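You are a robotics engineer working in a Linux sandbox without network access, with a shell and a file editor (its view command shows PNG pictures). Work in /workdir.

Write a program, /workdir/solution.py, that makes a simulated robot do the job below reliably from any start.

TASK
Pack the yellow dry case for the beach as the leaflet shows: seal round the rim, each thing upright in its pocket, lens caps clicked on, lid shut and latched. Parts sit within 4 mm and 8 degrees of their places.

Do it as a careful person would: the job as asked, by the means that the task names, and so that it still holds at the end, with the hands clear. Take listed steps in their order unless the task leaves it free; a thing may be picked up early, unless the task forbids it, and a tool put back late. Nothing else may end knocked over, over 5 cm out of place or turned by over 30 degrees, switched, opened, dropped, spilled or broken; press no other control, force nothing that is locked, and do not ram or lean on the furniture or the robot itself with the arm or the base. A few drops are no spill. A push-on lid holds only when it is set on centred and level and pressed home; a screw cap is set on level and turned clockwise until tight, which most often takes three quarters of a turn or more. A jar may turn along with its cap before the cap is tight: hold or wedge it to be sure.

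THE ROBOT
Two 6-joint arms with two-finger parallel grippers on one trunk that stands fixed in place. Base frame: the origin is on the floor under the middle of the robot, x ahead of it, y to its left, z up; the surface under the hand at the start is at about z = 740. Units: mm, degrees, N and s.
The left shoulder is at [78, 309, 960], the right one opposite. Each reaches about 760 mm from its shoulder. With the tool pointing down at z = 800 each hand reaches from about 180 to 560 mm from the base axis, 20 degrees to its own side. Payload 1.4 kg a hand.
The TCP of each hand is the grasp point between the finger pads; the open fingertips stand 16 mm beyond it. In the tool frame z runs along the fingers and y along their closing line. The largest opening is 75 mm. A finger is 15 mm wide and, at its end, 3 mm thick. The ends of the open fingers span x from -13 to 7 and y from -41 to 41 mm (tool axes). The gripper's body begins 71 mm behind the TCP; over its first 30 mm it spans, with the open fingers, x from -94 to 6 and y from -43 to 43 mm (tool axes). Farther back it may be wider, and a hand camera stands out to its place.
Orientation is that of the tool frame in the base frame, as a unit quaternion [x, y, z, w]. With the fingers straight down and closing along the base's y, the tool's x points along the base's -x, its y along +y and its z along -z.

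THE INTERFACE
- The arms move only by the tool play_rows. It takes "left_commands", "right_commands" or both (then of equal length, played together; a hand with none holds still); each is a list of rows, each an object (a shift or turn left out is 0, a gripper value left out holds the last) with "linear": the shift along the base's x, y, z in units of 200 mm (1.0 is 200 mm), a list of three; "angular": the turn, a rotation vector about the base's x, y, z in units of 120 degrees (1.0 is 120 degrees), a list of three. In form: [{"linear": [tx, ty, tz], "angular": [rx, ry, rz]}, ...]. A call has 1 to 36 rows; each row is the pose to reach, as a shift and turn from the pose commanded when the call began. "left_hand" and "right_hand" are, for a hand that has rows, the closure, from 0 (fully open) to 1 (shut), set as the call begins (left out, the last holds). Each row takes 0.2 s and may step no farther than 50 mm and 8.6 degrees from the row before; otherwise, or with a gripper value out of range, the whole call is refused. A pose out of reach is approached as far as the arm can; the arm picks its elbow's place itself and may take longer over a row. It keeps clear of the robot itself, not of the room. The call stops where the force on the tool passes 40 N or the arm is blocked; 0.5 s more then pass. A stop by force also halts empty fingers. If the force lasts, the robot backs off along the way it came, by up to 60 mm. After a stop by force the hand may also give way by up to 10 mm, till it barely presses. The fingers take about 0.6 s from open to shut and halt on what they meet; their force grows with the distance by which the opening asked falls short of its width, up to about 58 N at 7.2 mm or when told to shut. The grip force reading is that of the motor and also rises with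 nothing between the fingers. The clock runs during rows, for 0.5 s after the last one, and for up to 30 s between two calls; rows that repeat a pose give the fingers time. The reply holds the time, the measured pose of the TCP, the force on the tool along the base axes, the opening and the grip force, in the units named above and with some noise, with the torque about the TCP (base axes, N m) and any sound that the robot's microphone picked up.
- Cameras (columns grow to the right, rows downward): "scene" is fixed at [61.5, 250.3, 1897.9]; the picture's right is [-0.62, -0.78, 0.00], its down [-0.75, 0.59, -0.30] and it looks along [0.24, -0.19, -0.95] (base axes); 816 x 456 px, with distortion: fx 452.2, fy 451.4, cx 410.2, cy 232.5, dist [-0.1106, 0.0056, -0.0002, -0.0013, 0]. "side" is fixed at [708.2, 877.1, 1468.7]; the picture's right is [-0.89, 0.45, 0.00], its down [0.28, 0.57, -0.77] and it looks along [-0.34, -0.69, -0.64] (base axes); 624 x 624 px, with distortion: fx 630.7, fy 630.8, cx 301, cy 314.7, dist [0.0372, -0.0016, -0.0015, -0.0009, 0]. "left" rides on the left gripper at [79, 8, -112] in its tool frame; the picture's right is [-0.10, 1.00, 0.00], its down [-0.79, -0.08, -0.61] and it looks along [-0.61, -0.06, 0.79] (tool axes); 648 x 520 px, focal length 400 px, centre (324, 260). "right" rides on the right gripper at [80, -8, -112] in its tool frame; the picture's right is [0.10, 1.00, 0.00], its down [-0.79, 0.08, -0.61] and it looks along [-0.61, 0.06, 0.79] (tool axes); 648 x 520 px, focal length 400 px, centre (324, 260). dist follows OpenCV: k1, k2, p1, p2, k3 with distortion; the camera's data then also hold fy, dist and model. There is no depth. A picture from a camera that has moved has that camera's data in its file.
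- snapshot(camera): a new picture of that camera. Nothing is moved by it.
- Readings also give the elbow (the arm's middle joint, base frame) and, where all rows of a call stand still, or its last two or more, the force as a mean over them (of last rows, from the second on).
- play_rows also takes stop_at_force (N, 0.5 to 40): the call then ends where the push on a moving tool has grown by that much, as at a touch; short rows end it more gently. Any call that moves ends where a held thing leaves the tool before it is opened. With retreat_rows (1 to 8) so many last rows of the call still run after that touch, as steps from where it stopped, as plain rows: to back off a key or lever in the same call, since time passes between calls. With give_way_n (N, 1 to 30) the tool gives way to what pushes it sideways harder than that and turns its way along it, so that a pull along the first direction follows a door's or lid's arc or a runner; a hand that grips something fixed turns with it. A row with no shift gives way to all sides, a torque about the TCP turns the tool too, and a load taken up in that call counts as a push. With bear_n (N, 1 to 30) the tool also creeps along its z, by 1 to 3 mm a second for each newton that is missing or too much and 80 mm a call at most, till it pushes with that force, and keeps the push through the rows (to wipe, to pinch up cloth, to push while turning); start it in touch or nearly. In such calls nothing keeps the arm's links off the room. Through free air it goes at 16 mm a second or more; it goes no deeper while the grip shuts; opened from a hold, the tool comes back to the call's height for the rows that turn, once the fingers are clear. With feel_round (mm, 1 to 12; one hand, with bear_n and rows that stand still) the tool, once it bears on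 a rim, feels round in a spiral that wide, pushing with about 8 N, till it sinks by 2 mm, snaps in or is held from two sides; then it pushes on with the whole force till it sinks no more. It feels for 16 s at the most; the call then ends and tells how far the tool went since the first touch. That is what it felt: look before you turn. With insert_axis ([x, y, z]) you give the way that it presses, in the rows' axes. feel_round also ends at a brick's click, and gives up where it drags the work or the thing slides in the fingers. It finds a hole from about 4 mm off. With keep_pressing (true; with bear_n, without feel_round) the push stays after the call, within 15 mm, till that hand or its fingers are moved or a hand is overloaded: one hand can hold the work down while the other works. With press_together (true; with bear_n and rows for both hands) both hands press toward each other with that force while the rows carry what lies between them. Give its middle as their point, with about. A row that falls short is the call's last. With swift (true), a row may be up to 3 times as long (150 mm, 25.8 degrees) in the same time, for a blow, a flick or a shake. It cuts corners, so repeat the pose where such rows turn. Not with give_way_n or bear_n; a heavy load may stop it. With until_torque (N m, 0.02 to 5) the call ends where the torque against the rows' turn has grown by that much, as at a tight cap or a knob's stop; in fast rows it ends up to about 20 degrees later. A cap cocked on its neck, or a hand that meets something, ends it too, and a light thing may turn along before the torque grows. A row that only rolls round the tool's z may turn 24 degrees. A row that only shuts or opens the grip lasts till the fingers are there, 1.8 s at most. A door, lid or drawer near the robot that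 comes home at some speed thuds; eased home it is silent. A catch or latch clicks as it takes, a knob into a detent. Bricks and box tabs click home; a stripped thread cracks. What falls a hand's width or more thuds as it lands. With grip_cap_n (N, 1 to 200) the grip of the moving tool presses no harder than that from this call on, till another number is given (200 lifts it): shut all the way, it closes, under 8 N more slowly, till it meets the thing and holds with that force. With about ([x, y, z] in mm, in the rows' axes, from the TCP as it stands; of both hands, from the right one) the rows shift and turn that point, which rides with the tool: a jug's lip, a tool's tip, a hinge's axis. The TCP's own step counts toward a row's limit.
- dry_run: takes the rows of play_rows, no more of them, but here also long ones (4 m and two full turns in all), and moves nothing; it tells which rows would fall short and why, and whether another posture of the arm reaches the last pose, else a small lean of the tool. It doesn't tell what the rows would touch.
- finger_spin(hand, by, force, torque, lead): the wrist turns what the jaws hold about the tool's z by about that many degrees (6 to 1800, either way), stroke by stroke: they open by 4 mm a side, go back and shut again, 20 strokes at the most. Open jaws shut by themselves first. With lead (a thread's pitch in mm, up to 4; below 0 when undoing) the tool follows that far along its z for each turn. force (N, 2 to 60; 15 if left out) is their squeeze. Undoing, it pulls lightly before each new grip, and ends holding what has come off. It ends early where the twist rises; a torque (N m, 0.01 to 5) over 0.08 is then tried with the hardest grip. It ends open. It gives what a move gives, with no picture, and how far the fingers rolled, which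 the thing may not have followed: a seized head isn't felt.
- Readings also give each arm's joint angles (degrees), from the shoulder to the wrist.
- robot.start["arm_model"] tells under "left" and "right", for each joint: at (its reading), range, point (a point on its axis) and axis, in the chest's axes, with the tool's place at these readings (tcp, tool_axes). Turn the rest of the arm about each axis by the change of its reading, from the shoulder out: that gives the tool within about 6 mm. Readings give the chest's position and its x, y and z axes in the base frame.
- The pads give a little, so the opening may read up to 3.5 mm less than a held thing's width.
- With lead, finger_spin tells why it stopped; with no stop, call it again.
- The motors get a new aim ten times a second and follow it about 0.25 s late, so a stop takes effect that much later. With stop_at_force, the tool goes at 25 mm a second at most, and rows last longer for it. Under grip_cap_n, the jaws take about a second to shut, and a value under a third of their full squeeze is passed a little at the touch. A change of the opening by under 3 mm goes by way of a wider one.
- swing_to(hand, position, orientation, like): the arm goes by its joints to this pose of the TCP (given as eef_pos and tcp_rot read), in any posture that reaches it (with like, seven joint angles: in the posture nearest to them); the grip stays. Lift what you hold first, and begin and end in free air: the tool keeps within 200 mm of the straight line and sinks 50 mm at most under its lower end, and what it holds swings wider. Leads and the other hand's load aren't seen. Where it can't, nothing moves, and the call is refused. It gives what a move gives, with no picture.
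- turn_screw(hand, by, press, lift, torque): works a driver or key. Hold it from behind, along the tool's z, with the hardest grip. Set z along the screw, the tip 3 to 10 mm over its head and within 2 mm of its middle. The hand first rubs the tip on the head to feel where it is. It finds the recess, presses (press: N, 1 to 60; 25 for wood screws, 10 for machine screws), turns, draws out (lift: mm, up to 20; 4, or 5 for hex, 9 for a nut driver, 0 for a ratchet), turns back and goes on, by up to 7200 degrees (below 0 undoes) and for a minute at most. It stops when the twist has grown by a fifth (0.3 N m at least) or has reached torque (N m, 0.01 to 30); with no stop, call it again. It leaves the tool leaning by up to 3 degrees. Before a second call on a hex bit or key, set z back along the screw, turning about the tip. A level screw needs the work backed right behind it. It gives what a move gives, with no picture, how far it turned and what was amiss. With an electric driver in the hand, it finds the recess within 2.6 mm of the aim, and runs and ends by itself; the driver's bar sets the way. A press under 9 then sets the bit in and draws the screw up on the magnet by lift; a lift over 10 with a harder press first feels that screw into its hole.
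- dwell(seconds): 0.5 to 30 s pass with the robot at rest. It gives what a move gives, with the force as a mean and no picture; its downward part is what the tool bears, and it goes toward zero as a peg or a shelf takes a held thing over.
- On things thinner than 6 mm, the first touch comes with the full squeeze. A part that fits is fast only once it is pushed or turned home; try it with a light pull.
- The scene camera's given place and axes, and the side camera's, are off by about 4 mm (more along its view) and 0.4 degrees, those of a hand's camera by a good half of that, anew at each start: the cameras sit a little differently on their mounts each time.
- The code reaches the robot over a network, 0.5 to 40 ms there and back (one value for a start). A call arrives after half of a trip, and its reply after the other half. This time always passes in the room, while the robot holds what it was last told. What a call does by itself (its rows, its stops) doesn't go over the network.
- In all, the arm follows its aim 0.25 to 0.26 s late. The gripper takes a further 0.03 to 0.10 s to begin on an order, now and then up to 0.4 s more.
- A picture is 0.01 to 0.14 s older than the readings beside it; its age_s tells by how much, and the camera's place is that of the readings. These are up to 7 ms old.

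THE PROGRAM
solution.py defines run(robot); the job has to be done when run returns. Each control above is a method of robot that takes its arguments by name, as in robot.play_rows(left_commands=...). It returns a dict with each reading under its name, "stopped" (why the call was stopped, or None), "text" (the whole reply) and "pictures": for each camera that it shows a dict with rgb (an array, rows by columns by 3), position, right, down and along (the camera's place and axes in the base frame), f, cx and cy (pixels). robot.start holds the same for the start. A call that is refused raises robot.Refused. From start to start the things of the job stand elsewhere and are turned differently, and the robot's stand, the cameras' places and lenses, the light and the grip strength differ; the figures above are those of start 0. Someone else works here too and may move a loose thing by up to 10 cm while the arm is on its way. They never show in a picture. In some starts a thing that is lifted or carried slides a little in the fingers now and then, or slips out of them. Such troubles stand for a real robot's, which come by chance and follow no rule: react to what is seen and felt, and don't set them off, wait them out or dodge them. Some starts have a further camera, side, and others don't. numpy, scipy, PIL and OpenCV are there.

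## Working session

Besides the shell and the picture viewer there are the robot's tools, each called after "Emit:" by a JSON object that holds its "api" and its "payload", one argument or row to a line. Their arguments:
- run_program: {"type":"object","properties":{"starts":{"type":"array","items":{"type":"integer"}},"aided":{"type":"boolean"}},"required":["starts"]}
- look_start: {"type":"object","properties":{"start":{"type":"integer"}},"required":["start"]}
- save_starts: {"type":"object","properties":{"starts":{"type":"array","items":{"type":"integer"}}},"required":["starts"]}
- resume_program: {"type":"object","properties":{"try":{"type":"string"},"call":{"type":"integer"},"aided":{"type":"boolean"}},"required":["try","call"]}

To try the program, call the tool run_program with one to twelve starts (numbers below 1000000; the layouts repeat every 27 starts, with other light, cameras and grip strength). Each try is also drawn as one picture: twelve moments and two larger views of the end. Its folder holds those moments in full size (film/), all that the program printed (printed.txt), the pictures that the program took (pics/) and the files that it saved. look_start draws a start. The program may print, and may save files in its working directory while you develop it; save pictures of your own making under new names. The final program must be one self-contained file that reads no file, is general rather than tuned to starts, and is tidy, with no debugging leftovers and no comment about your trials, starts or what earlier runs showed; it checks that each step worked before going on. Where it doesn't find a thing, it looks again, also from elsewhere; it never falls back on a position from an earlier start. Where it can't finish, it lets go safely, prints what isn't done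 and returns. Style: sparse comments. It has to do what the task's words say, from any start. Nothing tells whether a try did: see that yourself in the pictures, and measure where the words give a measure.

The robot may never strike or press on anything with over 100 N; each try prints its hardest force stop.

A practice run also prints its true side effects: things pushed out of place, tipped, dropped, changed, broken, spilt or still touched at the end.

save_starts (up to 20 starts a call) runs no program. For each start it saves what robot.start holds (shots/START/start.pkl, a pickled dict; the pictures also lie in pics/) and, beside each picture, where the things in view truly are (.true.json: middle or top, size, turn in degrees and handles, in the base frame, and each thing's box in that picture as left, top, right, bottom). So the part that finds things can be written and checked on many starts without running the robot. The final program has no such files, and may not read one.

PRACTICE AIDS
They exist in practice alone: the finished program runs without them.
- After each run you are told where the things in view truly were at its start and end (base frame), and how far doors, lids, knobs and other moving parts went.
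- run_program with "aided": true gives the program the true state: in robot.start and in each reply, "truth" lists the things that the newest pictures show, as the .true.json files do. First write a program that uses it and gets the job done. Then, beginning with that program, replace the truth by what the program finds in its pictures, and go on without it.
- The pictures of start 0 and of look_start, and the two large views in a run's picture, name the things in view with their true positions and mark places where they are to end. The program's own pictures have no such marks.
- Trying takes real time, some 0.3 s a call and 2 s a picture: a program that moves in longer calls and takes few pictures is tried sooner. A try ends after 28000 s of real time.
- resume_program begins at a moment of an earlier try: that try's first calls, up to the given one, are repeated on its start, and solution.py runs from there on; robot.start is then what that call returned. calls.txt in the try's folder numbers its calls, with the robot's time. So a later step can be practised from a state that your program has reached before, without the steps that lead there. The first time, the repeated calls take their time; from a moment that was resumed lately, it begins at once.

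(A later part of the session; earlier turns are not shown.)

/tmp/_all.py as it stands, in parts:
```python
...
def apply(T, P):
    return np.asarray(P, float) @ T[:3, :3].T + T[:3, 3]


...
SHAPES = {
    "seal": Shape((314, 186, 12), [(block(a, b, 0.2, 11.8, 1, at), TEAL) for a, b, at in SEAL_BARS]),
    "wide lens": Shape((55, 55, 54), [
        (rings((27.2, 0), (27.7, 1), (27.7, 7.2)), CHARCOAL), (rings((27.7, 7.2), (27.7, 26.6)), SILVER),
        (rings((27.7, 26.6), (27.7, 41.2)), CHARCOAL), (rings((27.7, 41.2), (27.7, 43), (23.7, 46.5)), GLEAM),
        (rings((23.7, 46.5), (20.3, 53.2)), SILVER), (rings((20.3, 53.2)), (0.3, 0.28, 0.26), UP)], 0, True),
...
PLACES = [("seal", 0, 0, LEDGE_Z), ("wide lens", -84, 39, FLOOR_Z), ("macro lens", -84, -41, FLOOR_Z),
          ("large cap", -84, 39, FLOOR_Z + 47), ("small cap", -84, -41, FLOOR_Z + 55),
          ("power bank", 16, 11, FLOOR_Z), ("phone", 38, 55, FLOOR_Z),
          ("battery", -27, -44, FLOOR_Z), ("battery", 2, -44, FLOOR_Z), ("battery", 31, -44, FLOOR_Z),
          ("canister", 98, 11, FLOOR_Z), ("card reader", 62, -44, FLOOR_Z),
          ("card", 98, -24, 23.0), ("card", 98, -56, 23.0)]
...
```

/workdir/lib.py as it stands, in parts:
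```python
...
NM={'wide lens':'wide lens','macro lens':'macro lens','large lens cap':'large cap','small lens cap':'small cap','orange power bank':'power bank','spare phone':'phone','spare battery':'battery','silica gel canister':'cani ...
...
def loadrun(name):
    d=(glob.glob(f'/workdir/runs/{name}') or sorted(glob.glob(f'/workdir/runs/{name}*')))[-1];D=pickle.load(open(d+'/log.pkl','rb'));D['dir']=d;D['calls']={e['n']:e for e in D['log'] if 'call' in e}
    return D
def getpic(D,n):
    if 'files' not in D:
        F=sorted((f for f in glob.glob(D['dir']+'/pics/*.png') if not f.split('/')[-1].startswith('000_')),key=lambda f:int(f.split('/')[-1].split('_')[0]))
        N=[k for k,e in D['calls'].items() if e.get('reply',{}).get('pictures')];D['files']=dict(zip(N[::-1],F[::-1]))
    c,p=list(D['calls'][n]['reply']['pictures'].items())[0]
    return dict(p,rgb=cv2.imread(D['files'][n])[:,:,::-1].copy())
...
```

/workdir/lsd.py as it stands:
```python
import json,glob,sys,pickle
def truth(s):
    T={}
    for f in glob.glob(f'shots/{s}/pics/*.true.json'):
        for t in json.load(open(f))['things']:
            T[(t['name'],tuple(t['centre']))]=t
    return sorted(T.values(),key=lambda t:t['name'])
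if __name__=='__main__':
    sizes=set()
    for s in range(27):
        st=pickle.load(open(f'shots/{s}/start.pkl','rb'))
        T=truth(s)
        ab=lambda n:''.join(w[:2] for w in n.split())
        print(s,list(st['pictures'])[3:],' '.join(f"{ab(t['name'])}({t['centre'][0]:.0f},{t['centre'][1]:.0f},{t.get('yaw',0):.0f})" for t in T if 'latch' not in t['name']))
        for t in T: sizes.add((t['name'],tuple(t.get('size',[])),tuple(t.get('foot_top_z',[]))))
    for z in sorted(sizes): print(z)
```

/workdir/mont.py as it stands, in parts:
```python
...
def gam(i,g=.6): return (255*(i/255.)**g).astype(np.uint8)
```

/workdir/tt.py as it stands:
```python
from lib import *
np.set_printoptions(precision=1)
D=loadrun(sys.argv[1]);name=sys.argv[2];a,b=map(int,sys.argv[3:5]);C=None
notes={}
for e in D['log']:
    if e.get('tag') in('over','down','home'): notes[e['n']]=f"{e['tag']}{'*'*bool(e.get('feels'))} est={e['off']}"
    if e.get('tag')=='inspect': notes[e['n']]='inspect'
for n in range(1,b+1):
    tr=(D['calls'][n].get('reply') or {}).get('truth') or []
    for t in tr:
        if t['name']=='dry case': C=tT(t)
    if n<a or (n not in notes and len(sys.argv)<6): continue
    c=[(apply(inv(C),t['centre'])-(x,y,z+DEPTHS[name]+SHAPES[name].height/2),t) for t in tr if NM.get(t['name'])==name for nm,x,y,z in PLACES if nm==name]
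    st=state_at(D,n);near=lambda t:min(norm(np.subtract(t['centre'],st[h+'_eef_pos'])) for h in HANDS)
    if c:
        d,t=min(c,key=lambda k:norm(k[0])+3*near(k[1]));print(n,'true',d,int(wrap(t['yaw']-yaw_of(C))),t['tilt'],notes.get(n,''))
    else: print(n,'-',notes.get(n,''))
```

```bash
cd /workdir && cat src/g_grasp.py
```

```text
# ---------------------------------------------------------------- choosing grasps

# How far (lean, twist) the pads may be off a thing's faces; closing then draws it into line.
SQUARE = [(0, 0)]
SKEWS = (SQUARE, [(lean, twist) for lean in (0, -4, 4, -8, 8) for twist in (0, -12, 12)],
         [(lean, twist) for lean in (0, -12, 12, -16, 16, -20, 20) for twist in (0, -12, 12, -24, 24)])
PASS_COST, LID_COST = 4.0, 8.0


def way_out(poses, distance, upward=1.0):
    """The poses drawn back along the fingers and, by that weight, upward."""
    out = np.multiply(UP, upward) - poses[..., :3, 2]
    moved = poses.copy()
    moved[..., :3, 3] += distance * out / norm(out, axis=-1, keepdims=True)
    return moved


def dipped(x, y, z, yaw, tilt):
    """The tool pose whose fingertips reach down to z."""
    return tool((x, y, z + max(16 * np.cos(tilt * RAD) + a * np.sin(tilt * RAD) for a in (7, -6))), yaw, tilt)


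def tipped(x, y, z, tilt):
    """The same with the fingertips, rather than the TCP, over x and y."""
    return dipped(x - 11 * np.sin(tilt * RAD), y, z, 0, tilt)


def columns(rows):
    return tuple(np.array(column) for column in zip(*rows))


def clears_palm(name, grasp):
    return Thing(name, None).balls(inv(grasp))[:, 2].min() > -46


def seal_grasps():
    rows = []
    for tilt, side in itertools.product(range(-20, 66, 5), (-1, 1)):
        for face, wall, stations in ((0, 89.8, (-105, -70, -35, 0, 40, 80)), (90, 132.9, (-64, -46, -28, 28, 55))):
            rows += [(rot(2, face) @ tipped(along, side * wall, 4.5, tilt), 6, 0, (tilt / 32) ** 2 + ((along + 30) / 45) ** 2)
                     for along in stations]
    return columns(rows)


@lru_cache
def top_grasps(name, lean=0):
    """Tool poses in the thing's frame, its extent across and along the pads, and a cost."""
    if name == "seal":
        return seal_grasps()
    shape, rows = SHAPES[name], []
    faces = (0, 90) if name in ("battery", "card reader") else (0, 180) if shape.turn == 360 else (0,)
    depths = (-5.5,) if "cap" in name else (10, 6) if "lens" in name else (-2, -6) if name == "card" else (8, 2, -4)
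    pivot = shift(z=shape.height * (0.3 if shape.turn == 360 else 0.7))
    for face, (rank, depth), tilt in itertools.product(faces, enumerate(depths), range(-45, 76, 5)):
        length, width = shape.size[:2][::-1 if face == 90 else 1]
        for along in (0, -15, -30, -45, 20) if length > 60 else (0,):
            G = dipped(along, 0, shape.height - depth - 16, 0, tilt)
            if abs(along) < length / 2 - 5 and clears_palm(name, rot(2, face) @ G):
                cost = (tilt / 32) ** 2 + 0.5 * rank ** 2 + (along / 22) ** 2 + 0.3 * (width > length)
                spread = 2 * (shape.height - pivot[2, 3]) * np.sin(abs(lean) * RAD)
                rows.append((rot(2, face) @ pivot @ rot(0, lean) @ inv(pivot) @ G, width + spread, length, cost))
    return columns(rows)


@lru_cache
def all_grasps(name):
    """Tool poses, widths and costs of the grasps from every side."""
    shape, rows = SHAPES[name], []
    for rest, face, tilt in itertools.product(shape.rests, (0, 90, 180, 270), range(-30, 46, 15)):
        back = inv(rot(2, face) @ rest)
        length, width, height = shape.size @ abs(back[:3, :3])
        if width > 67 or (shape.is_round and abs(back[0, 1]) < 0.5):
            continue
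        is_rolling = shape.is_round and abs(back[2, 0]) > 0.5
        depths = [height / 2 + 7] if is_rolling else sorted({min(depth, height - 1.2) for depth in (11, 20)})
        reach = 0 if shape.is_round and not is_rolling else max(0.4 * length - 4, 0)
        for depth, along in itertools.product(depths, sorted({-reach, 0, reach})):
            G = back @ tipped(along, 0, height - depth, tilt)
            cost = (tilt / 60) ** 2 + (along / 40) ** 2 + 8 / depth
            if clears_palm(name, G):
                rows += [(rot(2, turn) @ G, width, cost) for turn in range(0, 180 if shape.is_round else 1, 30)]
    return columns(rows)


def pose_costs(arm, poses, openings, solids, rise, upward=1.0, enough=7.0, leaves=True):
    """What it costs to work at each pose and to leave it; infinite where the arm cannot."""
    openings = np.broadcast_to(openings, len(poses))
    stations = [poses, way_out(poses, 20, upward), way_out(poses, HOVER, upward), shift(z=rise) @ poses][:4 if leaves else 1]
    free = np.min([arm.slack(P) for P in stations], 0)
    room = np.where(free > 2.5, enough, -1.0)
    for P, opening in itertools.product(stations, np.unique(openings)):
        k = np.flatnonzero((room > 0.5) & (openings == opening))
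        if len(k):
            room[k] = np.minimum(room[k], arm.room(P[k], opening, solids, None, enough))
    cost = (np.maximum(14 - free, 0) / 8) ** 3 + ((enough - room) / 5.5) ** 2
    return np.where((room > 0.5) & (openings < 80), cost, np.inf)


def cheapest(costs, count):
    order = np.argsort(costs)[:count]
    return order[np.isfinite(costs[order])]


class Hold:
    """A hand's grasp of a thing: the tool's pose in the thing's frame, and the same before the fingers close.

    The goal is where this grasp puts the thing; the meeting is where it takes the thing from the other hand.
    """

    def __init__(self, arm, thing, grasp, width, cost, goal=None):
        self.arm, self.thing, self.width, self.cost, self.goal = arm, thing, width, cost, goal
        self.grasp = self.reach = grasp
        self.opening = min(width + 14, 75)
        self.meeting, self.lid_plan, self.first_grasp, self.views = None, None, None, []

    @property
    def is_held(self):
        return self.first_grasp is not None and max(self.width - 5, 0.5) < self.arm.opening < self.width + 5

    @property
    def load(self):
        return self.thing.balls(inv(self.grasp))

    @property
    def pose(self):
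        return self.arm.pose @ inv(self.grasp)


class Access:
    """For each top grasp of a thing at T: the arm's cheapest tool pose, the opening it needs, and the cost."""

    def __init__(self, arm, thing, T, solids, spare, rise, skews, qualms=lambda poses: 0):
        self.arm, self.thing, self.T = arm, thing, T
        self.grasps, self.widths = top_grasps(thing.name)[:2]
        self.cost = np.full(len(self.grasps), np.inf)
        self.poses, self.openings = np.zeros_like(self.grasps), np.zeros(len(self.grasps))
        turn = thing.shape.turn
        for (lean, twist), upward in itertools.product(skews, (1.0,) if skews is SQUARE else (1.0, 0.0)):
            if twist and turn != 180:
                continue
            G, width, length, cost = top_grasps(thing.name, lean)
            poses = T @ rot(2, np.arange(0, 360, turn or 15) + twist)[:, None] @ G
            opening = width + spare + length * np.sin(abs(twist) * RAD)
            costs = pose_costs(arm, poses.reshape(-1, 4, 4), np.tile(opening, len(poses)), solids, rise, upward)
            costs = costs.reshape(len(poses), -1) + cost / 2 + 0.6 * abs(lean) + 0.15 * abs(twist) + qualms(poses)
            k = np.flatnonzero(costs.min(0) < self.cost)
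            self.cost[k], self.openings[k], self.poses[k] = costs.min(0)[k], opening[k], poses[costs.argmin(0)[k], k]

    def taking(self, k, give=None):
        hold = Hold(self.arm, self.thing, self.grasps[k], self.widths[k], self.cost[k])
        hold.reach, hold.opening = inv(self.T) @ self.poses[k], min(self.openings[k], 75)
        if give:
            hold.goal, hold.cost = give.poses[k] @ inv(hold.grasp), hold.cost + give.cost[k]
        return hold

    def givings(self):
        turns = rot(2, np.arange(0, 360, self.thing.shape.turn or 30))
        return [Hold(self.arm, self.thing, G, self.widths[k], self.cost[k], self.poses[k] @ inv(G))
                for k in self.varied(40) for G in turns @ self.grasps[k]]

    def varied(self, count):
        """The cheapest grasps, leaving out those that are much like a cheaper one."""
        kept = []
        for k in cheapest(self.cost, 400):
            if len(kept) < count and all(norm(gap(self.grasps[k], self.grasps[j])) > 12 for j in kept):
                kept.append(k)
        return kept


def lying_holds(world, thing, arms, solids):
    grasps, widths, costs = all_grasps(thing.name)
    poses = thing.T @ grasps
    k = np.flatnonzero(poses[:, 2, 2] < -0.3)
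    holds = []
    for arm in arms:
        total = costs[k] + thing.misgivings(poses[k]) + 2 + 2 * poses[k, 2, 2]
        total += pose_costs(arm, poses[k], widths[k] + 10, solids, world.sunk(thing) + 6)
        holds += [Hold(arm, thing, grasps[k[j]], widths[k[j]], total[j]) for j in cheapest(total, 10)]
    for hold in holds:
        hold.opening = min(hold.width + 10, 75)
    return holds


def pass_costs(hold, options):
    """What it costs each of the other hand's holds to take over; infinite where the grippers are in each other's way."""
    grasps = inv(hold.grasp) @ np.array([option.grasp for option in options])
    widths = np.array([option.width for option in options])
    solids = hand_solids(np.eye(4), hold.width)
    room = np.where(grasps[:, 2, 2] < 0.4, 14.0, -1.0)
    stations = [(grasps @ shift(z=-d), 14) for d in (0, 20, 45)] + [(shift(z=d) @ grasps, 0) for d in (0, 20, 45)]
    for (P, spare), width in itertools.product(stations, np.unique(widths)):
        k = np.flatnonzero((room > 3) & (widths == width))
        room[k] = np.minimum(room[k], clearance(moved_balls(P[k], hand_balls(width + spare)), solids, 14.0))
    return np.where(room > 3, [option.cost for option in options] + ((14 - room) / 6) ** 2 + PASS_COST, np.inf)


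def plan_meeting(world, hold, onward):
    """A pose, low and if possible beside the case, in which the thing can change hands; or None."""
    solids = world.fixtures([hold.thing])
    turns = np.tile(np.eye(4), (3000, 1, 1))
    turns[:, :3, :3] = Rotation.random(len(turns), random_state=0).as_matrix()
    across = turns[:, 1] @ (hold.grasp - onward.grasp)[:, 2] * SIGN[hold.arm.hand]
    turns = turns[np.argsort(-across)[:500]] @ shift(z=-hold.thing.shape.height / 2)
    T = np.vstack([shift(x, y, TABLE_Z + z) @ turns for x in (300, 380, 460) for y in (-160, -80, 0, 80, 160)
                   for z in (110, 160, 220)])
    stations = [(h, T @ h.grasp @ shift(z=-d)) for h in (hold, onward) for d in (0, HOVER)]
    free = np.min([h.arm.slack(P) for h, P in stations], 0)
    cost = (np.maximum(20 - free, 0) / 8) ** 2 + (T[:, 2, 3] + np.maximum(world.front_x + 115 - T[:, 0, 3], 0)) / 60
    cost -= np.minimum(norm(T[:, :2, 3] - world.case[:2, 3], axis=1), 220) / 100
    k = cheapest(np.where(free > 8, cost, np.inf), 600)
    for h, P in stations:
        k = k[h.arm.room(P[k], h.opening, solids, h.load) > 22]
    for j in k[:40]:
        giver = hold.arm.solids(stations[0][1][j], hold.width)
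        balls = arm_balls(onward.arm.base, [ik(onward.arm.base, P[j]) for _, P in stations[2:]], onward.opening)
        if min(clearance(balls, giver[:3]).min(), clearance(balls[:, -13:], giver).min()) > 18:
            return T[j]
    return None


def outlook(holds, givings):
    """A guess at what is still to pay after each of one hand's holds: less if the other hand can take it straight home."""
    others = [giving for giving in givings if giving.arm is not holds[0].arm]
    detour = min(giving.cost + PASS_COST * (3.5 if giving in others else 2.5) for giving in givings)
    own = np.array([hold.cost for hold in holds])
    return np.min([own + detour] + [pass_costs(g, holds) + g.cost for g in others[::len(others) // 8 + 1]], 0) - own


def plan_passes(world, firsts, gives, limit=np.inf):
    """The cheapest run of holds that starts with one of the first and ends at the goal; or None."""
    thing, order, queue = gives[0].thing, itertools.count(), []
    givings = [giving for give in gives for giving in give.givings()]

    @lru_cache
    def go_betweens(arm):
        holds = [Hold(arm, thing, *row) for row in zip(*all_grasps(thing.name))]
        return holds, outlook(holds, givings)

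    def extend(chain, options, to_come):
        costs = chain[-1].cost + pass_costs(chain[-1], options)
        for k in cheapest(costs + to_come, 4):
            onward = copy(options[k])
            onward.cost = costs[k]
            heapq.heappush(queue, (costs[k] + to_come[k] - 1.5 * len(chain), next(order), chain + [onward], False))
            to_come[k] += 0.5

    for arm in world.arms if givings else ():
        holds = [hold for hold in firsts if hold.arm is arm]
        if holds:
            queue += [(hold.cost + cost, next(order), [hold], False) for hold, cost in zip(holds, outlook(holds, givings))]
    queue = sorted(queue)[:16]
    for _ in range(90):
        if not queue or queue[0][0] >= limit:
            break
        hope, _, chain, is_detour = heapq.heappop(queue)
        hold, other = chain[-1], world.other(chain[-1].arm)
        if is_detour:
            extend(chain, *go_betweens(other))
            continue
        if len(chain) > 1:
            hold.meeting = plan_meeting(world, *chain[-2:])
            if hold.meeting is None:
                continue
            if hold.goal is not None:
                return chain
        lasts = [giving for giving in givings if giving.arm is other]
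        if lasts:
            extend(chain, lasts, np.zeros(len(lasts)))
        heapq.heappush(queue, (hope + 0.1, next(order), chain, True))
    return None


def plan_gives(world, thing, place):
    name, x, y, z = place
    goal = world.case @ shift(x, y, LIP_Z - DEPTHS[name] if name == "seal" else z)
    for skews in (SQUARE, [(-3, 0), (3, 0)]):
        gives = [Access(arm, thing, goal, world.fixtures([thing]), 4, DEPTHS[name] + 6, skews) for arm in world.arms]
        if min(give.cost.min() for give in gives) < np.inf:
            break
    return gives


def plan_holds(world, gives, arms, solids):
    """The holds, hand after hand, that bring a thing to its place if one of the arms takes it; or None."""
    thing, chain, limit = gives[0].thing, None, np.inf

    def qualms(poses):
        return thing.misgivings(poses) + (world.overlean(thing, poses) / 4) ** 2

    for skews in SKEWS if lean_of(thing.T) < 40 else ():
        takes = [Access(arm, thing, thing.T, solids, 12, world.sunk(thing) + 6, skews, qualms) for arm in arms]
        for hold in [take.taking(k, give) for take in takes for give in gives if give.arm is take.arm
                     for k in cheapest(take.cost + give.cost, 1)]:
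            if hold.cost - PASS_COST < limit:
                chain, limit = [hold], hold.cost - PASS_COST
        if thing.name != "seal" and limit > PASS_COST:
            passes = plan_passes(world, [take.taking(k) for take in takes for k in take.varied(60)], gives, limit)
            if passes and passes[-1].cost < limit + 1.5:
                chain, limit = passes, passes[-1].cost - 1.5
        if limit < 2.2 * PASS_COST:
            break
    return chain if chain or thing.name == "seal" else plan_passes(world, lying_holds(world, thing, arms, solids), gives)


def plan_rests(world, hold):
    """Poses in which the held thing can be left, the best first: as it stood, or on a roomy patch of the table."""
    arm, thing = hold.arm, hold.thing
    solids = world.solids(arm, [thing])
    T = np.array([flat(x, y, yaw) @ rest for x in range(world.front_x + 100, 620, 50) for y in range(-400, 600, 50)
                  for yaw in range(0, 360, 30) for rest in thing.shape.rests if (rest @ hold.grasp)[2, 2] < -0.3])
    room = clearance(moved_balls(T, thing.balls(np.eye(4))), solids[1:], 60.0)
    cost = np.where(room > 10, norm(T[:, :3, 3] - thing.T[:3, 3], axis=1) / 150 - room / 15 - 2 * T[:, 2, 2], np.inf)
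    T, cost = np.vstack([[thing.T], T]), np.r_[-10 if lean_of(thing.T) < 15 else np.inf, cost]
    k = cheapest(np.where(arm.slack(T @ hold.grasp) > 2.5, cost, np.inf), 400)
    cost = cost[k] + pose_costs(arm, shift(z=2) @ T[k] @ hold.grasp, hold.width + 8, solids, 8)
    return T[k[cheapest(cost, 4)]]
```

```bash
cd /workdir && export OMP_NUM_THREADS=1 && cat mont.py | head -30 && cat > /tmp/a.py <<'E'
from lib import *
D=loadrun('035_start59')
ims=[]
for n in (265,273,285,287,294,302,305,308,317):
    im=gam(getpic(D,n)['rgb']);ims.append(cv2.resize(im[::-1,::-1],(648,520)))
M=np.vstack([np.hstack(ims[i:i+3]) for i in (0,3,6)])
cv2.imwrite('/tmp/m.png',M[:,:,::-1])
for n in (265,273,281,285,287,294,302):
    for t in D['calls'][n]['reply'].get('truth',[]):
        if 'phone' in t['name']: print(n,t)
E
python3 - < /tmp/a.py
```

```text
import cv2,numpy as np
def mont(ims,cols,out='pics/m.png',scale=1,labels=None):
    ims=[np.ascontiguousarray(i) for i in ims]
    if scale!=1: ims=[cv2.resize(i,None,fx=scale,fy=scale,interpolation=cv2.INTER_AREA if scale<1 else cv2.INTER_CUBIC) for i in ims]
    h=max(i.shape[0] for i in ims); w=max(i.shape[1] for i in ims)
    M=np.zeros((h*((len(ims)+cols-1)//cols),w*cols,3),np.uint8)
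    for k,i in enumerate(ims):
        y,x=k//cols*h,k%cols*w; M[y:y+i.shape[0],x:x+i.shape[1]]=i
        cv2.putText(M,str(labels[k] if labels is not None else k),(x+4,y+18),0,.6,(0,255,0),2)
    cv2.imwrite(out,M[:,:,::-1])
def gam(i,g=.6): return (255*(i/255.)**g).astype(np.uint8)
265 {'name': 'spare phone', 'centre': [601.0, -167.0, 779.0], 'size': [132.0, 9.0, 66.0], 'yaw': -111.0, 'tilt': 0, 'foot_top_z': [746.0, 812.0]}
273 {'name': 'spare phone', 'centre': [594.0, -179.0, 825.0], 'size': [132.0, 9.0, 66.0], 'yaw': -110.0, 'tilt': 1, 'foot_top_z': [791.0, 859.0]}
281 {'name': 'spare phone', 'centre': [603.0, -160.0, 762.0], 'size': [132.0, 9.0, 66.0], 'yaw': -111.0, 'tilt': 90, 'foot_top_z': [758.0, 767.0]}
285 {'name': 'spare phone', 'centre': [603.0, -160.0, 762.0], 'size': [132.0, 9.0, 66.0], 'yaw': -111.0, 'tilt': 90, 'foot_top_z': [758.0, 767.0]}
287 {'name': 'spare phone', 'centre': [603.0, -160.0, 762.0], 'size': [132.0, 9.0, 66.0], 'yaw': -111.0, 'tilt': 90, 'foot_top_z': [758.0, 767.0]}
294 {'name': 'spare phone', 'centre': [603.0, -160.0, 762.0], 'size': [132.0, 9.0, 66.0], 'yaw': -111.0, 'tilt': 90, 'foot_top_z': [758.0, 767.0]}
302 {'name': 'spare phone', 'centre': [597.0, -168.0, 799.0], 'size': [132.0, 9.0, 66.0], 'yaw': -112.0, 'tilt': 90, 'foot_top_z': [793.0, 805.0]}
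```

View /tmp/m.png

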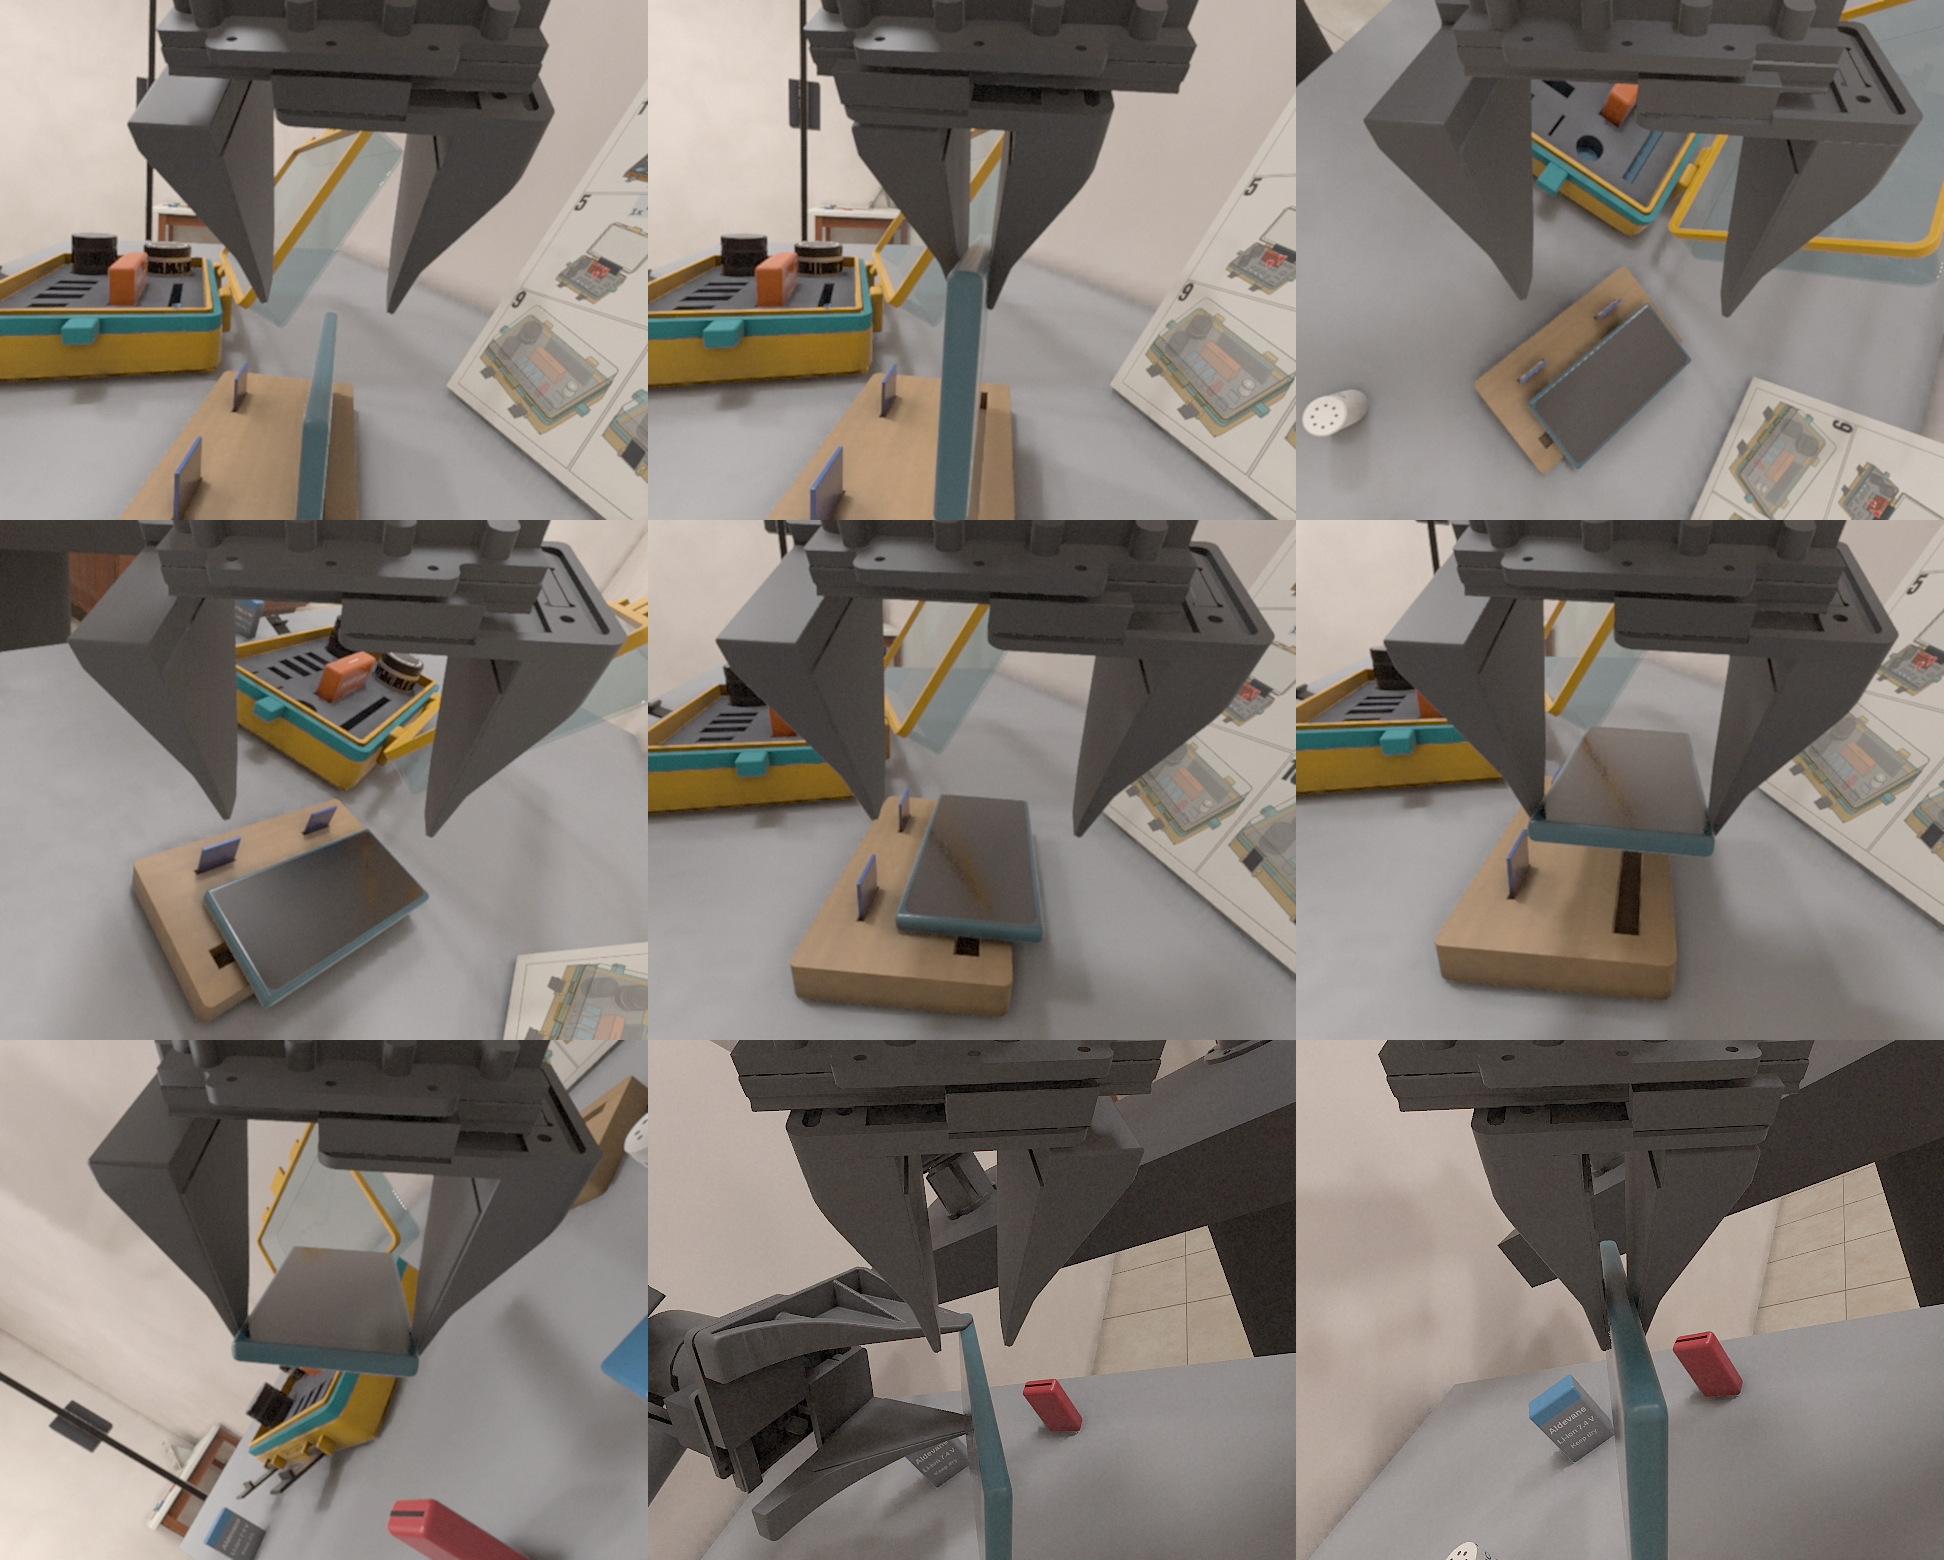

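```bash
cd /workdir && export OMP_NUM_THREADS=1 && cat > /tmp/a.py <<'E'
from lib import *
import collections
S=collections.defaultdict(list);R=[]
for d in sorted(glob.glob('runs/03*')+glob.glob('runs/029*')+glob.glob('runs/028*')):
    try: D=loadrun(d[5:])
    except Exception: continue
    prev=None
    for e in D['log']:
        if e.get('tag')=='held': S[e['name']].append((e['slid']-e['kept'],e['slid'],d[5:],e['n'],e['wide']))
        if e.get('tag')=='inspect':
            tr=[t for t in D['calls'][e['n']]['reply'].get('truth',[]) if NM.get(t['name'])==e['name']]
            c=apply(e['T'],(0,0,SHAPES[e['name']].height/2))
            t=min(tr,key=lambda t:norm(t['centre']-c)) if tr else None
            z=[p[3] for p in PLACES if p[0]==e['name']][0]+740+SHAPES[e['name']].height
            R.append((e['name'],d[5:],e['n'],e['qs'],e['high'],len(e['marks'][0][0]) if e['marks'] else 0,None if t is None else t['foot_top_z'][1]-z))
for k,v in S.items():
    x=np.array([a[0] for a in v]);print(k,len(x),[(t,int((x>t).sum())) for t in (.06,.1,.14,.18,.22)])
for k in ('phone','power bank','card'):
  for a in S[k]:
    if a[0]>.1: print(k,round(a[0],2),*a[1:])
for k in SHAPES:
    v=[r for r in R if r[0]==k and r[6] is not None and abs(r[6])<2.5]
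    if v: h=np.array([r[4] for r in v]);q=np.array([r[3][0] for r in v]);print(k,len(v),'high',np.percentile(h,[0,50,90,97,100]),'q',np.percentile(q,[0,10,50]))
for r in R:
    if r[0]!='seal' and (r[6] is None or abs(r[6])>=2.5 or r[4]>3.5): print(*r)
E
python3 - < /tmp/a.py
```

```text
seal 140 [(0.06, 0), (0.1, 0), (0.14, 0), (0.18, 0), (0.22, 0)]
wide lens 106 [(0.06, 1), (0.1, 0), (0.14, 0), (0.18, 0), (0.22, 0)]
macro lens 107 [(0.06, 2), (0.1, 1), (0.14, 0), (0.18, 0), (0.22, 0)]
large cap 105 [(0.06, 0), (0.1, 0), (0.14, 0), (0.18, 0), (0.22, 0)]
small cap 113 [(0.06, 0), (0.1, 0), (0.14, 0), (0.18, 0), (0.22, 0)]
power bank 115 [(0.06, 6), (0.1, 2), (0.14, 1), (0.18, 1), (0.22, 1)]
phone 149 [(0.06, 29), (0.1, 15), (0.14, 9), (0.18, 6), (0.22, 5)]
battery 344 [(0.06, 61), (0.1, 35), (0.14, 17), (0.18, 13), (0.22, 7)]
canister 110 [(0.06, 1), (0.1, 0), (0.14, 0), (0.18, 0), (0.22, 0)]
card reader 105 [(0.06, 15), (0.1, 5), (0.14, 1), (0.18, 0), (0.22, 0)]
card 231 [(0.06, 15), (0.1, 7), (0.14, 3), (0.18, 3), (0.22, 2)]
phone 0.13 0.87 028_start12 249 [-0.21  2.27  3.77]
phone 0.27 0.97 028_start21 234 [ 1.92  2.17 -2.58]
phone 0.14 0.88 031_start31 217 [-0.7  -0.45  2.3 ]
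phone 0.1 0.93 031_start37 266 [-0.46  0.88 -7.29]
phone 0.11 0.66 031_start38 313 [ 0.6   2.26 -1.03]
phone 0.43 0.98 031_start49 240 [5.89 8.79 6.65]
phone 0.15 0.94 031_start49 243 [5.04 9.4  6.03]
phone 0.17 0.98 031_start49 252 [5.49 8.43 3.89]
phone 0.11 0.96 031_start49 255 [5.7  8.77 4.48]
phone 0.18 0.95 035_start59 352 [ 0.05 -1.5  10.35]
phone 0.12 0.95 035_start59 355 [ 0.07 -1.63 10.28]
phone 0.46 0.97 035_start66 216 [-0.88  0.72 -2.5 ]
phone 0.3 0.87 035_start66 218 [-1.03  2.75  1.02]
phone 0.22 0.88 035_start70 248 [ 1.73 -2.03 -1.43]
phone 0.28 0.92 035_start70 253 [ 0.45 -2.35 -0.63]
power bank 0.32 0.93 031_start38 265 [ 1.72  0.86 -0.87]
power bank 0.11 0.97 035_start150 193 [ 2.35 -0.93 -1.25]
card 0.24 0.83 028_start12 460 [-5.35 -3.13 -4.91]
card 0.11 0.94 028_start18 421 [ 0.22  1.21 -1.18]
card 0.14 0.86 031_start39 403 [ 1.93 -0.08 -2.18]
card 0.19 0.92 031_start59 434 [2.63 2.18 0.78]
card 0.14 0.92 035_start127 388 [ 0.21  0.32 -0.45]
card 0.14 0.93 035_start46 394 [-1.7  -0.38 -0.4 ]
card 0.28 0.94 035_start57 452 [-0.97  0.15 -0.38]
seal 35 high [0.  0.1 0.1 0.2 0.2] q [82.82 84.63 88.7 ]
wide lens 35 high [0.1  2.4  3.36 3.4  3.4 ] q [55.77 57.68 64.11]
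macro lens 35 high [0.1 0.5 0.8 1.1 1.4] q [64.53 71.11 77.1 ]
large cap 35 high [0.3  0.7  1.02 1.1  1.1 ] q [87.85 90.55 94.35]
small cap 35 high [0.4  0.6  0.86 1.   1.  ] q [89.43 91.84 95.13]
power bank 35 high [0.6  1.2  1.66 1.8  1.9 ] q [85.83 88.07 91.03]
phone 33 high [0.   1.   1.46 1.71 1.9 ] q [81.66 86.11 91.6 ]
battery 104 high [0.1  0.85 1.4  1.49 7.4 ] q [51.18 60.19 72.98]
canister 35 high [0.2  1.1  1.56 6.6  7.6 ] q [56.99 67.14 81.01]
card reader 35 high [0.  0.4 0.7 0.9 1. ] q [90.06 93.23 95.69]
card 74 high [-1.5  0.2  0.4  0.5  2.6] q [ 0.   58.48 76.35]
battery 028_start17 352 [51.18 89.04 90.05] 7.4 57 0.0
card 028_start5 808 [37.11 38.84 44.7 ] 0.1 17 -17.0
card 028_start5 811 [46.58 46.18 50.13] 0.1 21 -17.0
canister 031_start29 370 [66.4  97.09 95.41] 6.4 43 1.0
canister 031_start59 360 [56.99 98.47 97.14] 7.6 40 1.0
canister 035_start127 345 [57.03 98.32 96.92] 6.6 44 1.0
battery 035_start150 284 [58.4  81.98 89.18] 6.9 62 0.0
phone 035_start59 370 [52.93 83.69 86.3 ] 19.9 62 24.0
phone 035_start59 372 [62.94 45.89 54.86] 7.1 116 24.0
```

```bash
cd /workdir && export OMP_NUM_THREADS=1 && python3 - 035_start59 card 510 597 < tt.py; awk '$1>=510 && $1<=597 && /held|grip|plan/' runs/035_start59/o.txt | cut -c1-150; python3 - 035_start70 card 413 503 < tt.py; awk '$1>=413 && $1<=503 && /held|grip|plan/' runs/035_start70/o.txt | cut -c1-150
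```

```text
527 true [-1.  0.  0.] 0 0 over est=[ 0.5 -0.1  2.   0.1  0.1 -0.1]
528 true [-2.  2.  0.] 0 0 down est=[-0.   1.8 -0.6  0.3  0.1  0.1]
532 true [-2.  1.  4.] 0 1 over est=[-0.9  1.5  4.9  0.2  0.2  0.1]
533 true [-2.  1.  0.] 0 2 down* est=[-0.8  0.1 -0.2  1.   1.1 -0.1]
542 true [1. 0. 1.] 0 1 over est=[2.7 0.2 2.4 0.2 0.3 0.1]
543 true [0. 2. 0.] 0 1 down est=[ 1.5  1.  -0.2  0.5  0.8  0.1]
547 true [2. 1. 2.] 0 1 over est=[ 3.1  0.2  3.1 -0.1  0.   0.1]
548 true [2. 1. 0.] 1 1 down* est=[3.3 0.6 0.2 0.3 0.8 0.6]
557 true [-3.  0.  1.] 0 0 over est=[-2.1 -0.3  2.4  0.  -0.2  0.1]
558 true [-4.  1.  0.] 0 0 down est=[-2.2  0.2 -0.9  0.3 -0.  -0.1]
560 true [-4. -1.  2.] 0 0 over est=[-2.  -0.3  3.1 -0.1 -0.1 -0. ]
561 true [-4.  1.  0.] 0 3 down* est=[-3.4 -1.  -0.2  2.2  1.9 -0.2]
571 true [0. 2. 1.] 0 1 over est=[ 0.8  1.4  2.1 -0.1 -0.1  0. ]
572 true [0. 4. 0.] 0 0 down est=[ 0.3  2.6 -0.4  0.2  0.  -0. ]
576 true [1. 2. 0.] 0 0 over est=[ 1.5  1.4  1.8  0.1  0.1 -0. ]
577 true [1. 3. 0.] -1 2 down* est=[ 0.8  1.1 -0.1  0.8  1.2 -0.7]
587 true [ 0. -2.  1.] 0 0 over est=[ 1.4 -2.3  2.7 -0.1  0.2 -0. ]
588 true [-1.  0. -7.] 0 0 down est=[ 0.6 -0.4 -6.5  0.   0.1 -0. ]
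590 true [ -1.  -1. -13.] 0 0 home est=[  1.3  -0.2 -13.1   0.   -0.1  -0.1]
594 true [ -1.  -1. -13.] 0 0 inspect
510 plan name=card hand=right cost=0.3 passes=0 tilt=15
516 at grip miss=[-0.3 -0.4 0.6 0. -0.2 -0.1]
517 gripped width=1.1 slid=[0.3 0. -0.6 0. -0.1 0. ] force=50.9
520 held name=card kept=0.7 slid=0.69 d=[-0.2 -0.3 0.1 0. -0.1 -0.1] wide=[-0.6 1.1 -0.7] q=0.70/23
522 held name=card kept=0.91 slid=0.95 d=[-0. -0.2 0.1 0.1 -0.1 -0.1] wide=[0.5 0.3 -2.1] q=0.78/46
524 held name=card kept=0.92 slid=0.92 d=[0. -0.1 0.1 0.2 -0.1 -0.1] wide=[0. 0.6 -1. ] q=0.82/69
537 held name=card kept=0.96 slid=0.98 d=[0.1 -0.1 0.1 0.3 -0.1 -0. ] wide=[0.4 0.2 -1.8] q=0.96/24
539 held name=card kept=0.93 slid=0.9 d=[0.1 -0.1 0.1 0.3 -0.1 -0. ] wide=[0. 0.3 -1. ] q=0.94/48
552 held name=card kept=0.9 slid=0.9 d=[0.1 -0.1 0.1 0.2 -0. -0. ] wide=[0.1 0.4 -1.1] q=0.90/24
554 held name=card kept=0.9 slid=0.93 d=[0.1 -0.1 0.1 0.1 -0. 0. ] wide=[-0.1 0.4 0.3] q=0.90/48
565 held name=card kept=0.91 slid=0.94 d=[-0. -0.1 0. 0.3 -0.1 -0. ] wide=[0.2 0.2 -1.9] q=0.90/24
568 held name=card kept=0.95 slid=0.97 d=[0. -0.1 0.1 0.2 -0.2 -0. ] wide=[0. 0.7 -0.8] q=0.92/48
581 held name=card kept=0.95 slid=0.95 d=[0.2 -0.1 0.1 0.1 -0. 0. ] wide=[0.1 0.6 -0.7] q=0.95/24
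584 held name=card kept=0.92 slid=0.92 d=[0.1 -0.1 0.1 0.1 -0.1 0. ] wide=[0. 0.4 -0.5] q=0.93/48
597 plan name=card hand=right cost=1.0 passes=0 tilt=30
430 true [-0.8  0.6  2. ] 0 0 over est=[ 0.5  0.2  2.3  0.  -0.1  0.1]
431 true [-1.7  3.6  0. ] 0 1 down est=[-1.8  1.9 -1.2  0.3  0.8  0. ]
435 true [0.3 1.6 3. ] 0 0 over est=[ 0.6  0.4  3.   0.1 -0.1  0. ]
436 true [-0.7  1.6  1. ] 1 5 down* est=[ 3.   2.8 -0.8  1.5  4.1  0.7]
446 true [1.2 0.5 1. ] 0 1 over est=[ 2.8 -0.1  2.2 -0.   0.1  0.1]
447 true [1.3 2.5 0. ] 0 1 down est=[ 1.1  1.1 -0.9  0.3  0.5  0.1]
451 true [3.3 2.5 4. ] 0 0 over est=[ 3.   1.4  4.2  0.5 -0.3 -0. ]
452 true [2.3 3.5 1. ] 0 4 down* est=[ 3.1  2.7 -0.7  2.9  3.   0.1]
462 true [-3.7  2.7  3. ] 0 0 over est=[-3.3  0.9  3.3  0.2 -0.1  0.2]
463 true [-4.7  3.7  0. ] 0 1 down est=[-4.8  2.2 -0.9  0.4  0.4  0.2]
467 true [-3.7  1.7  3. ] 0 0 over est=[-2.8  0.9  3.9  0.4  0.1  0.1]
468 true [-3.7  2.7  1. ] 2 4 down* est=[-1.7  2.3 -0.8  2.7  2.9  2.1]
478 true [0.3 1.6 2. ] 0 0 over est=[ 1.4  2.2  2.8  0.3 -0.   0.2]
479 true [-0.6  5.6  0. ] 0 1 down est=[-1.3  4.1 -0.2  0.6  0.7  0.3]
483 true [1.3 3.5 3. ] 0 0 over est=[ 0.4  2.2  3.7  0.3  0.1 -0.1]
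484 true [0.3 3.6 1. ] 2 4 down* est=[ 2.4  4.1 -1.   2.9  3.   1.6]
494 true [ 0.1 -2.4  0. ] 0 1 over est=[ 1.9 -2.2  1.5 -0.2 -0.1 -0.1]
495 true [ 0.2 -0.4 -6. ] 0 0 down est=[ 0.4 -0.8 -5.5  0.1  0.3 -0. ]
497 true [ -0.8   0.6 -13. ] 0 1 home est=[  0.   -0.6 -13.3   0.    0.4  -0.1]
501 true [ -0.8  -0.4 -13. ] 0 2 inspect
413 plan name=card hand=right cost=11.3 passes=0 tilt=35
418 at grip miss=[-0.2 0.6 -0.1 0. -0.3 -0.1]
419 gripped width=1.1 slid=[-0.5 0. 0.4 0. -0.1 -0. ] force=59.8
422 held name=card kept=0.67 slid=0.67 d=[0.8 -0.1 0.2 0.1 0. -0. ] wide=[0.7 0.4 0.2] q=0.67/33
424 held name=card kept=0.89 slid=0.92 d=[0.8 0. 0.3 0.1 -0.1 -0.1] wide=[1.1 -0.2 -2.4] q=0.79/66
427 held name=card kept=0.9 slid=0.93 d=[0.8 0.1 0.3 0.1 -0.2 -0.1] wide=[1.4 0.6 -2.3] q=0.83/89
440 held name=card kept=0.91 slid=0.91 d=[0.9 0.1 0.1 0.2 -0. 0.1] wide=[1.1 -0.4 -0.9] q=0.91/32
443 held name=card kept=0.87 slid=0.9 d=[0.9 0.1 0.3 0.1 -0.2 -0. ] wide=[1.3 0.5 -2.4] q=0.87/66
456 held name=card kept=0.89 slid=0.9 d=[0.8 0.1 0.2 0.1 -0.1 0. ] wide=[1. -0. -1.1] q=0.90/33
459 held name=card kept=0.8 slid=0.83 d=[0.9 0.1 0.3 0. -0.1 0.1] wide=[1.1 0.4 0.1] q=0.83/66
472 held name=card kept=0.9 slid=0.9 d=[0.9 0. 0.2 0.1 0. 0.1] wide=[0.9 0.1 0.2] q=0.90/33
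475 held name=card kept=0.8 slid=0.82 d=[0.9 0. 0.3 0. -0.1 0.1] wide=[1.2 0.4 -2.2] q=0.84/66
488 held name=card kept=0.91 slid=0.92 d=[0.9 0. 0.3 0.1 -0.1 0.1] wide=[1. -0.1 -1.4] q=0.92/33
491 held name=card kept=0.89 slid=0.92 d=[0.9 0.1 0.3 0.2 -0.2 0. ] wide=[1.4 -0.3 -2.5] q=0.90/66
503 plan name=card hand=right cost=11.4 passes=0 tilt=55
```

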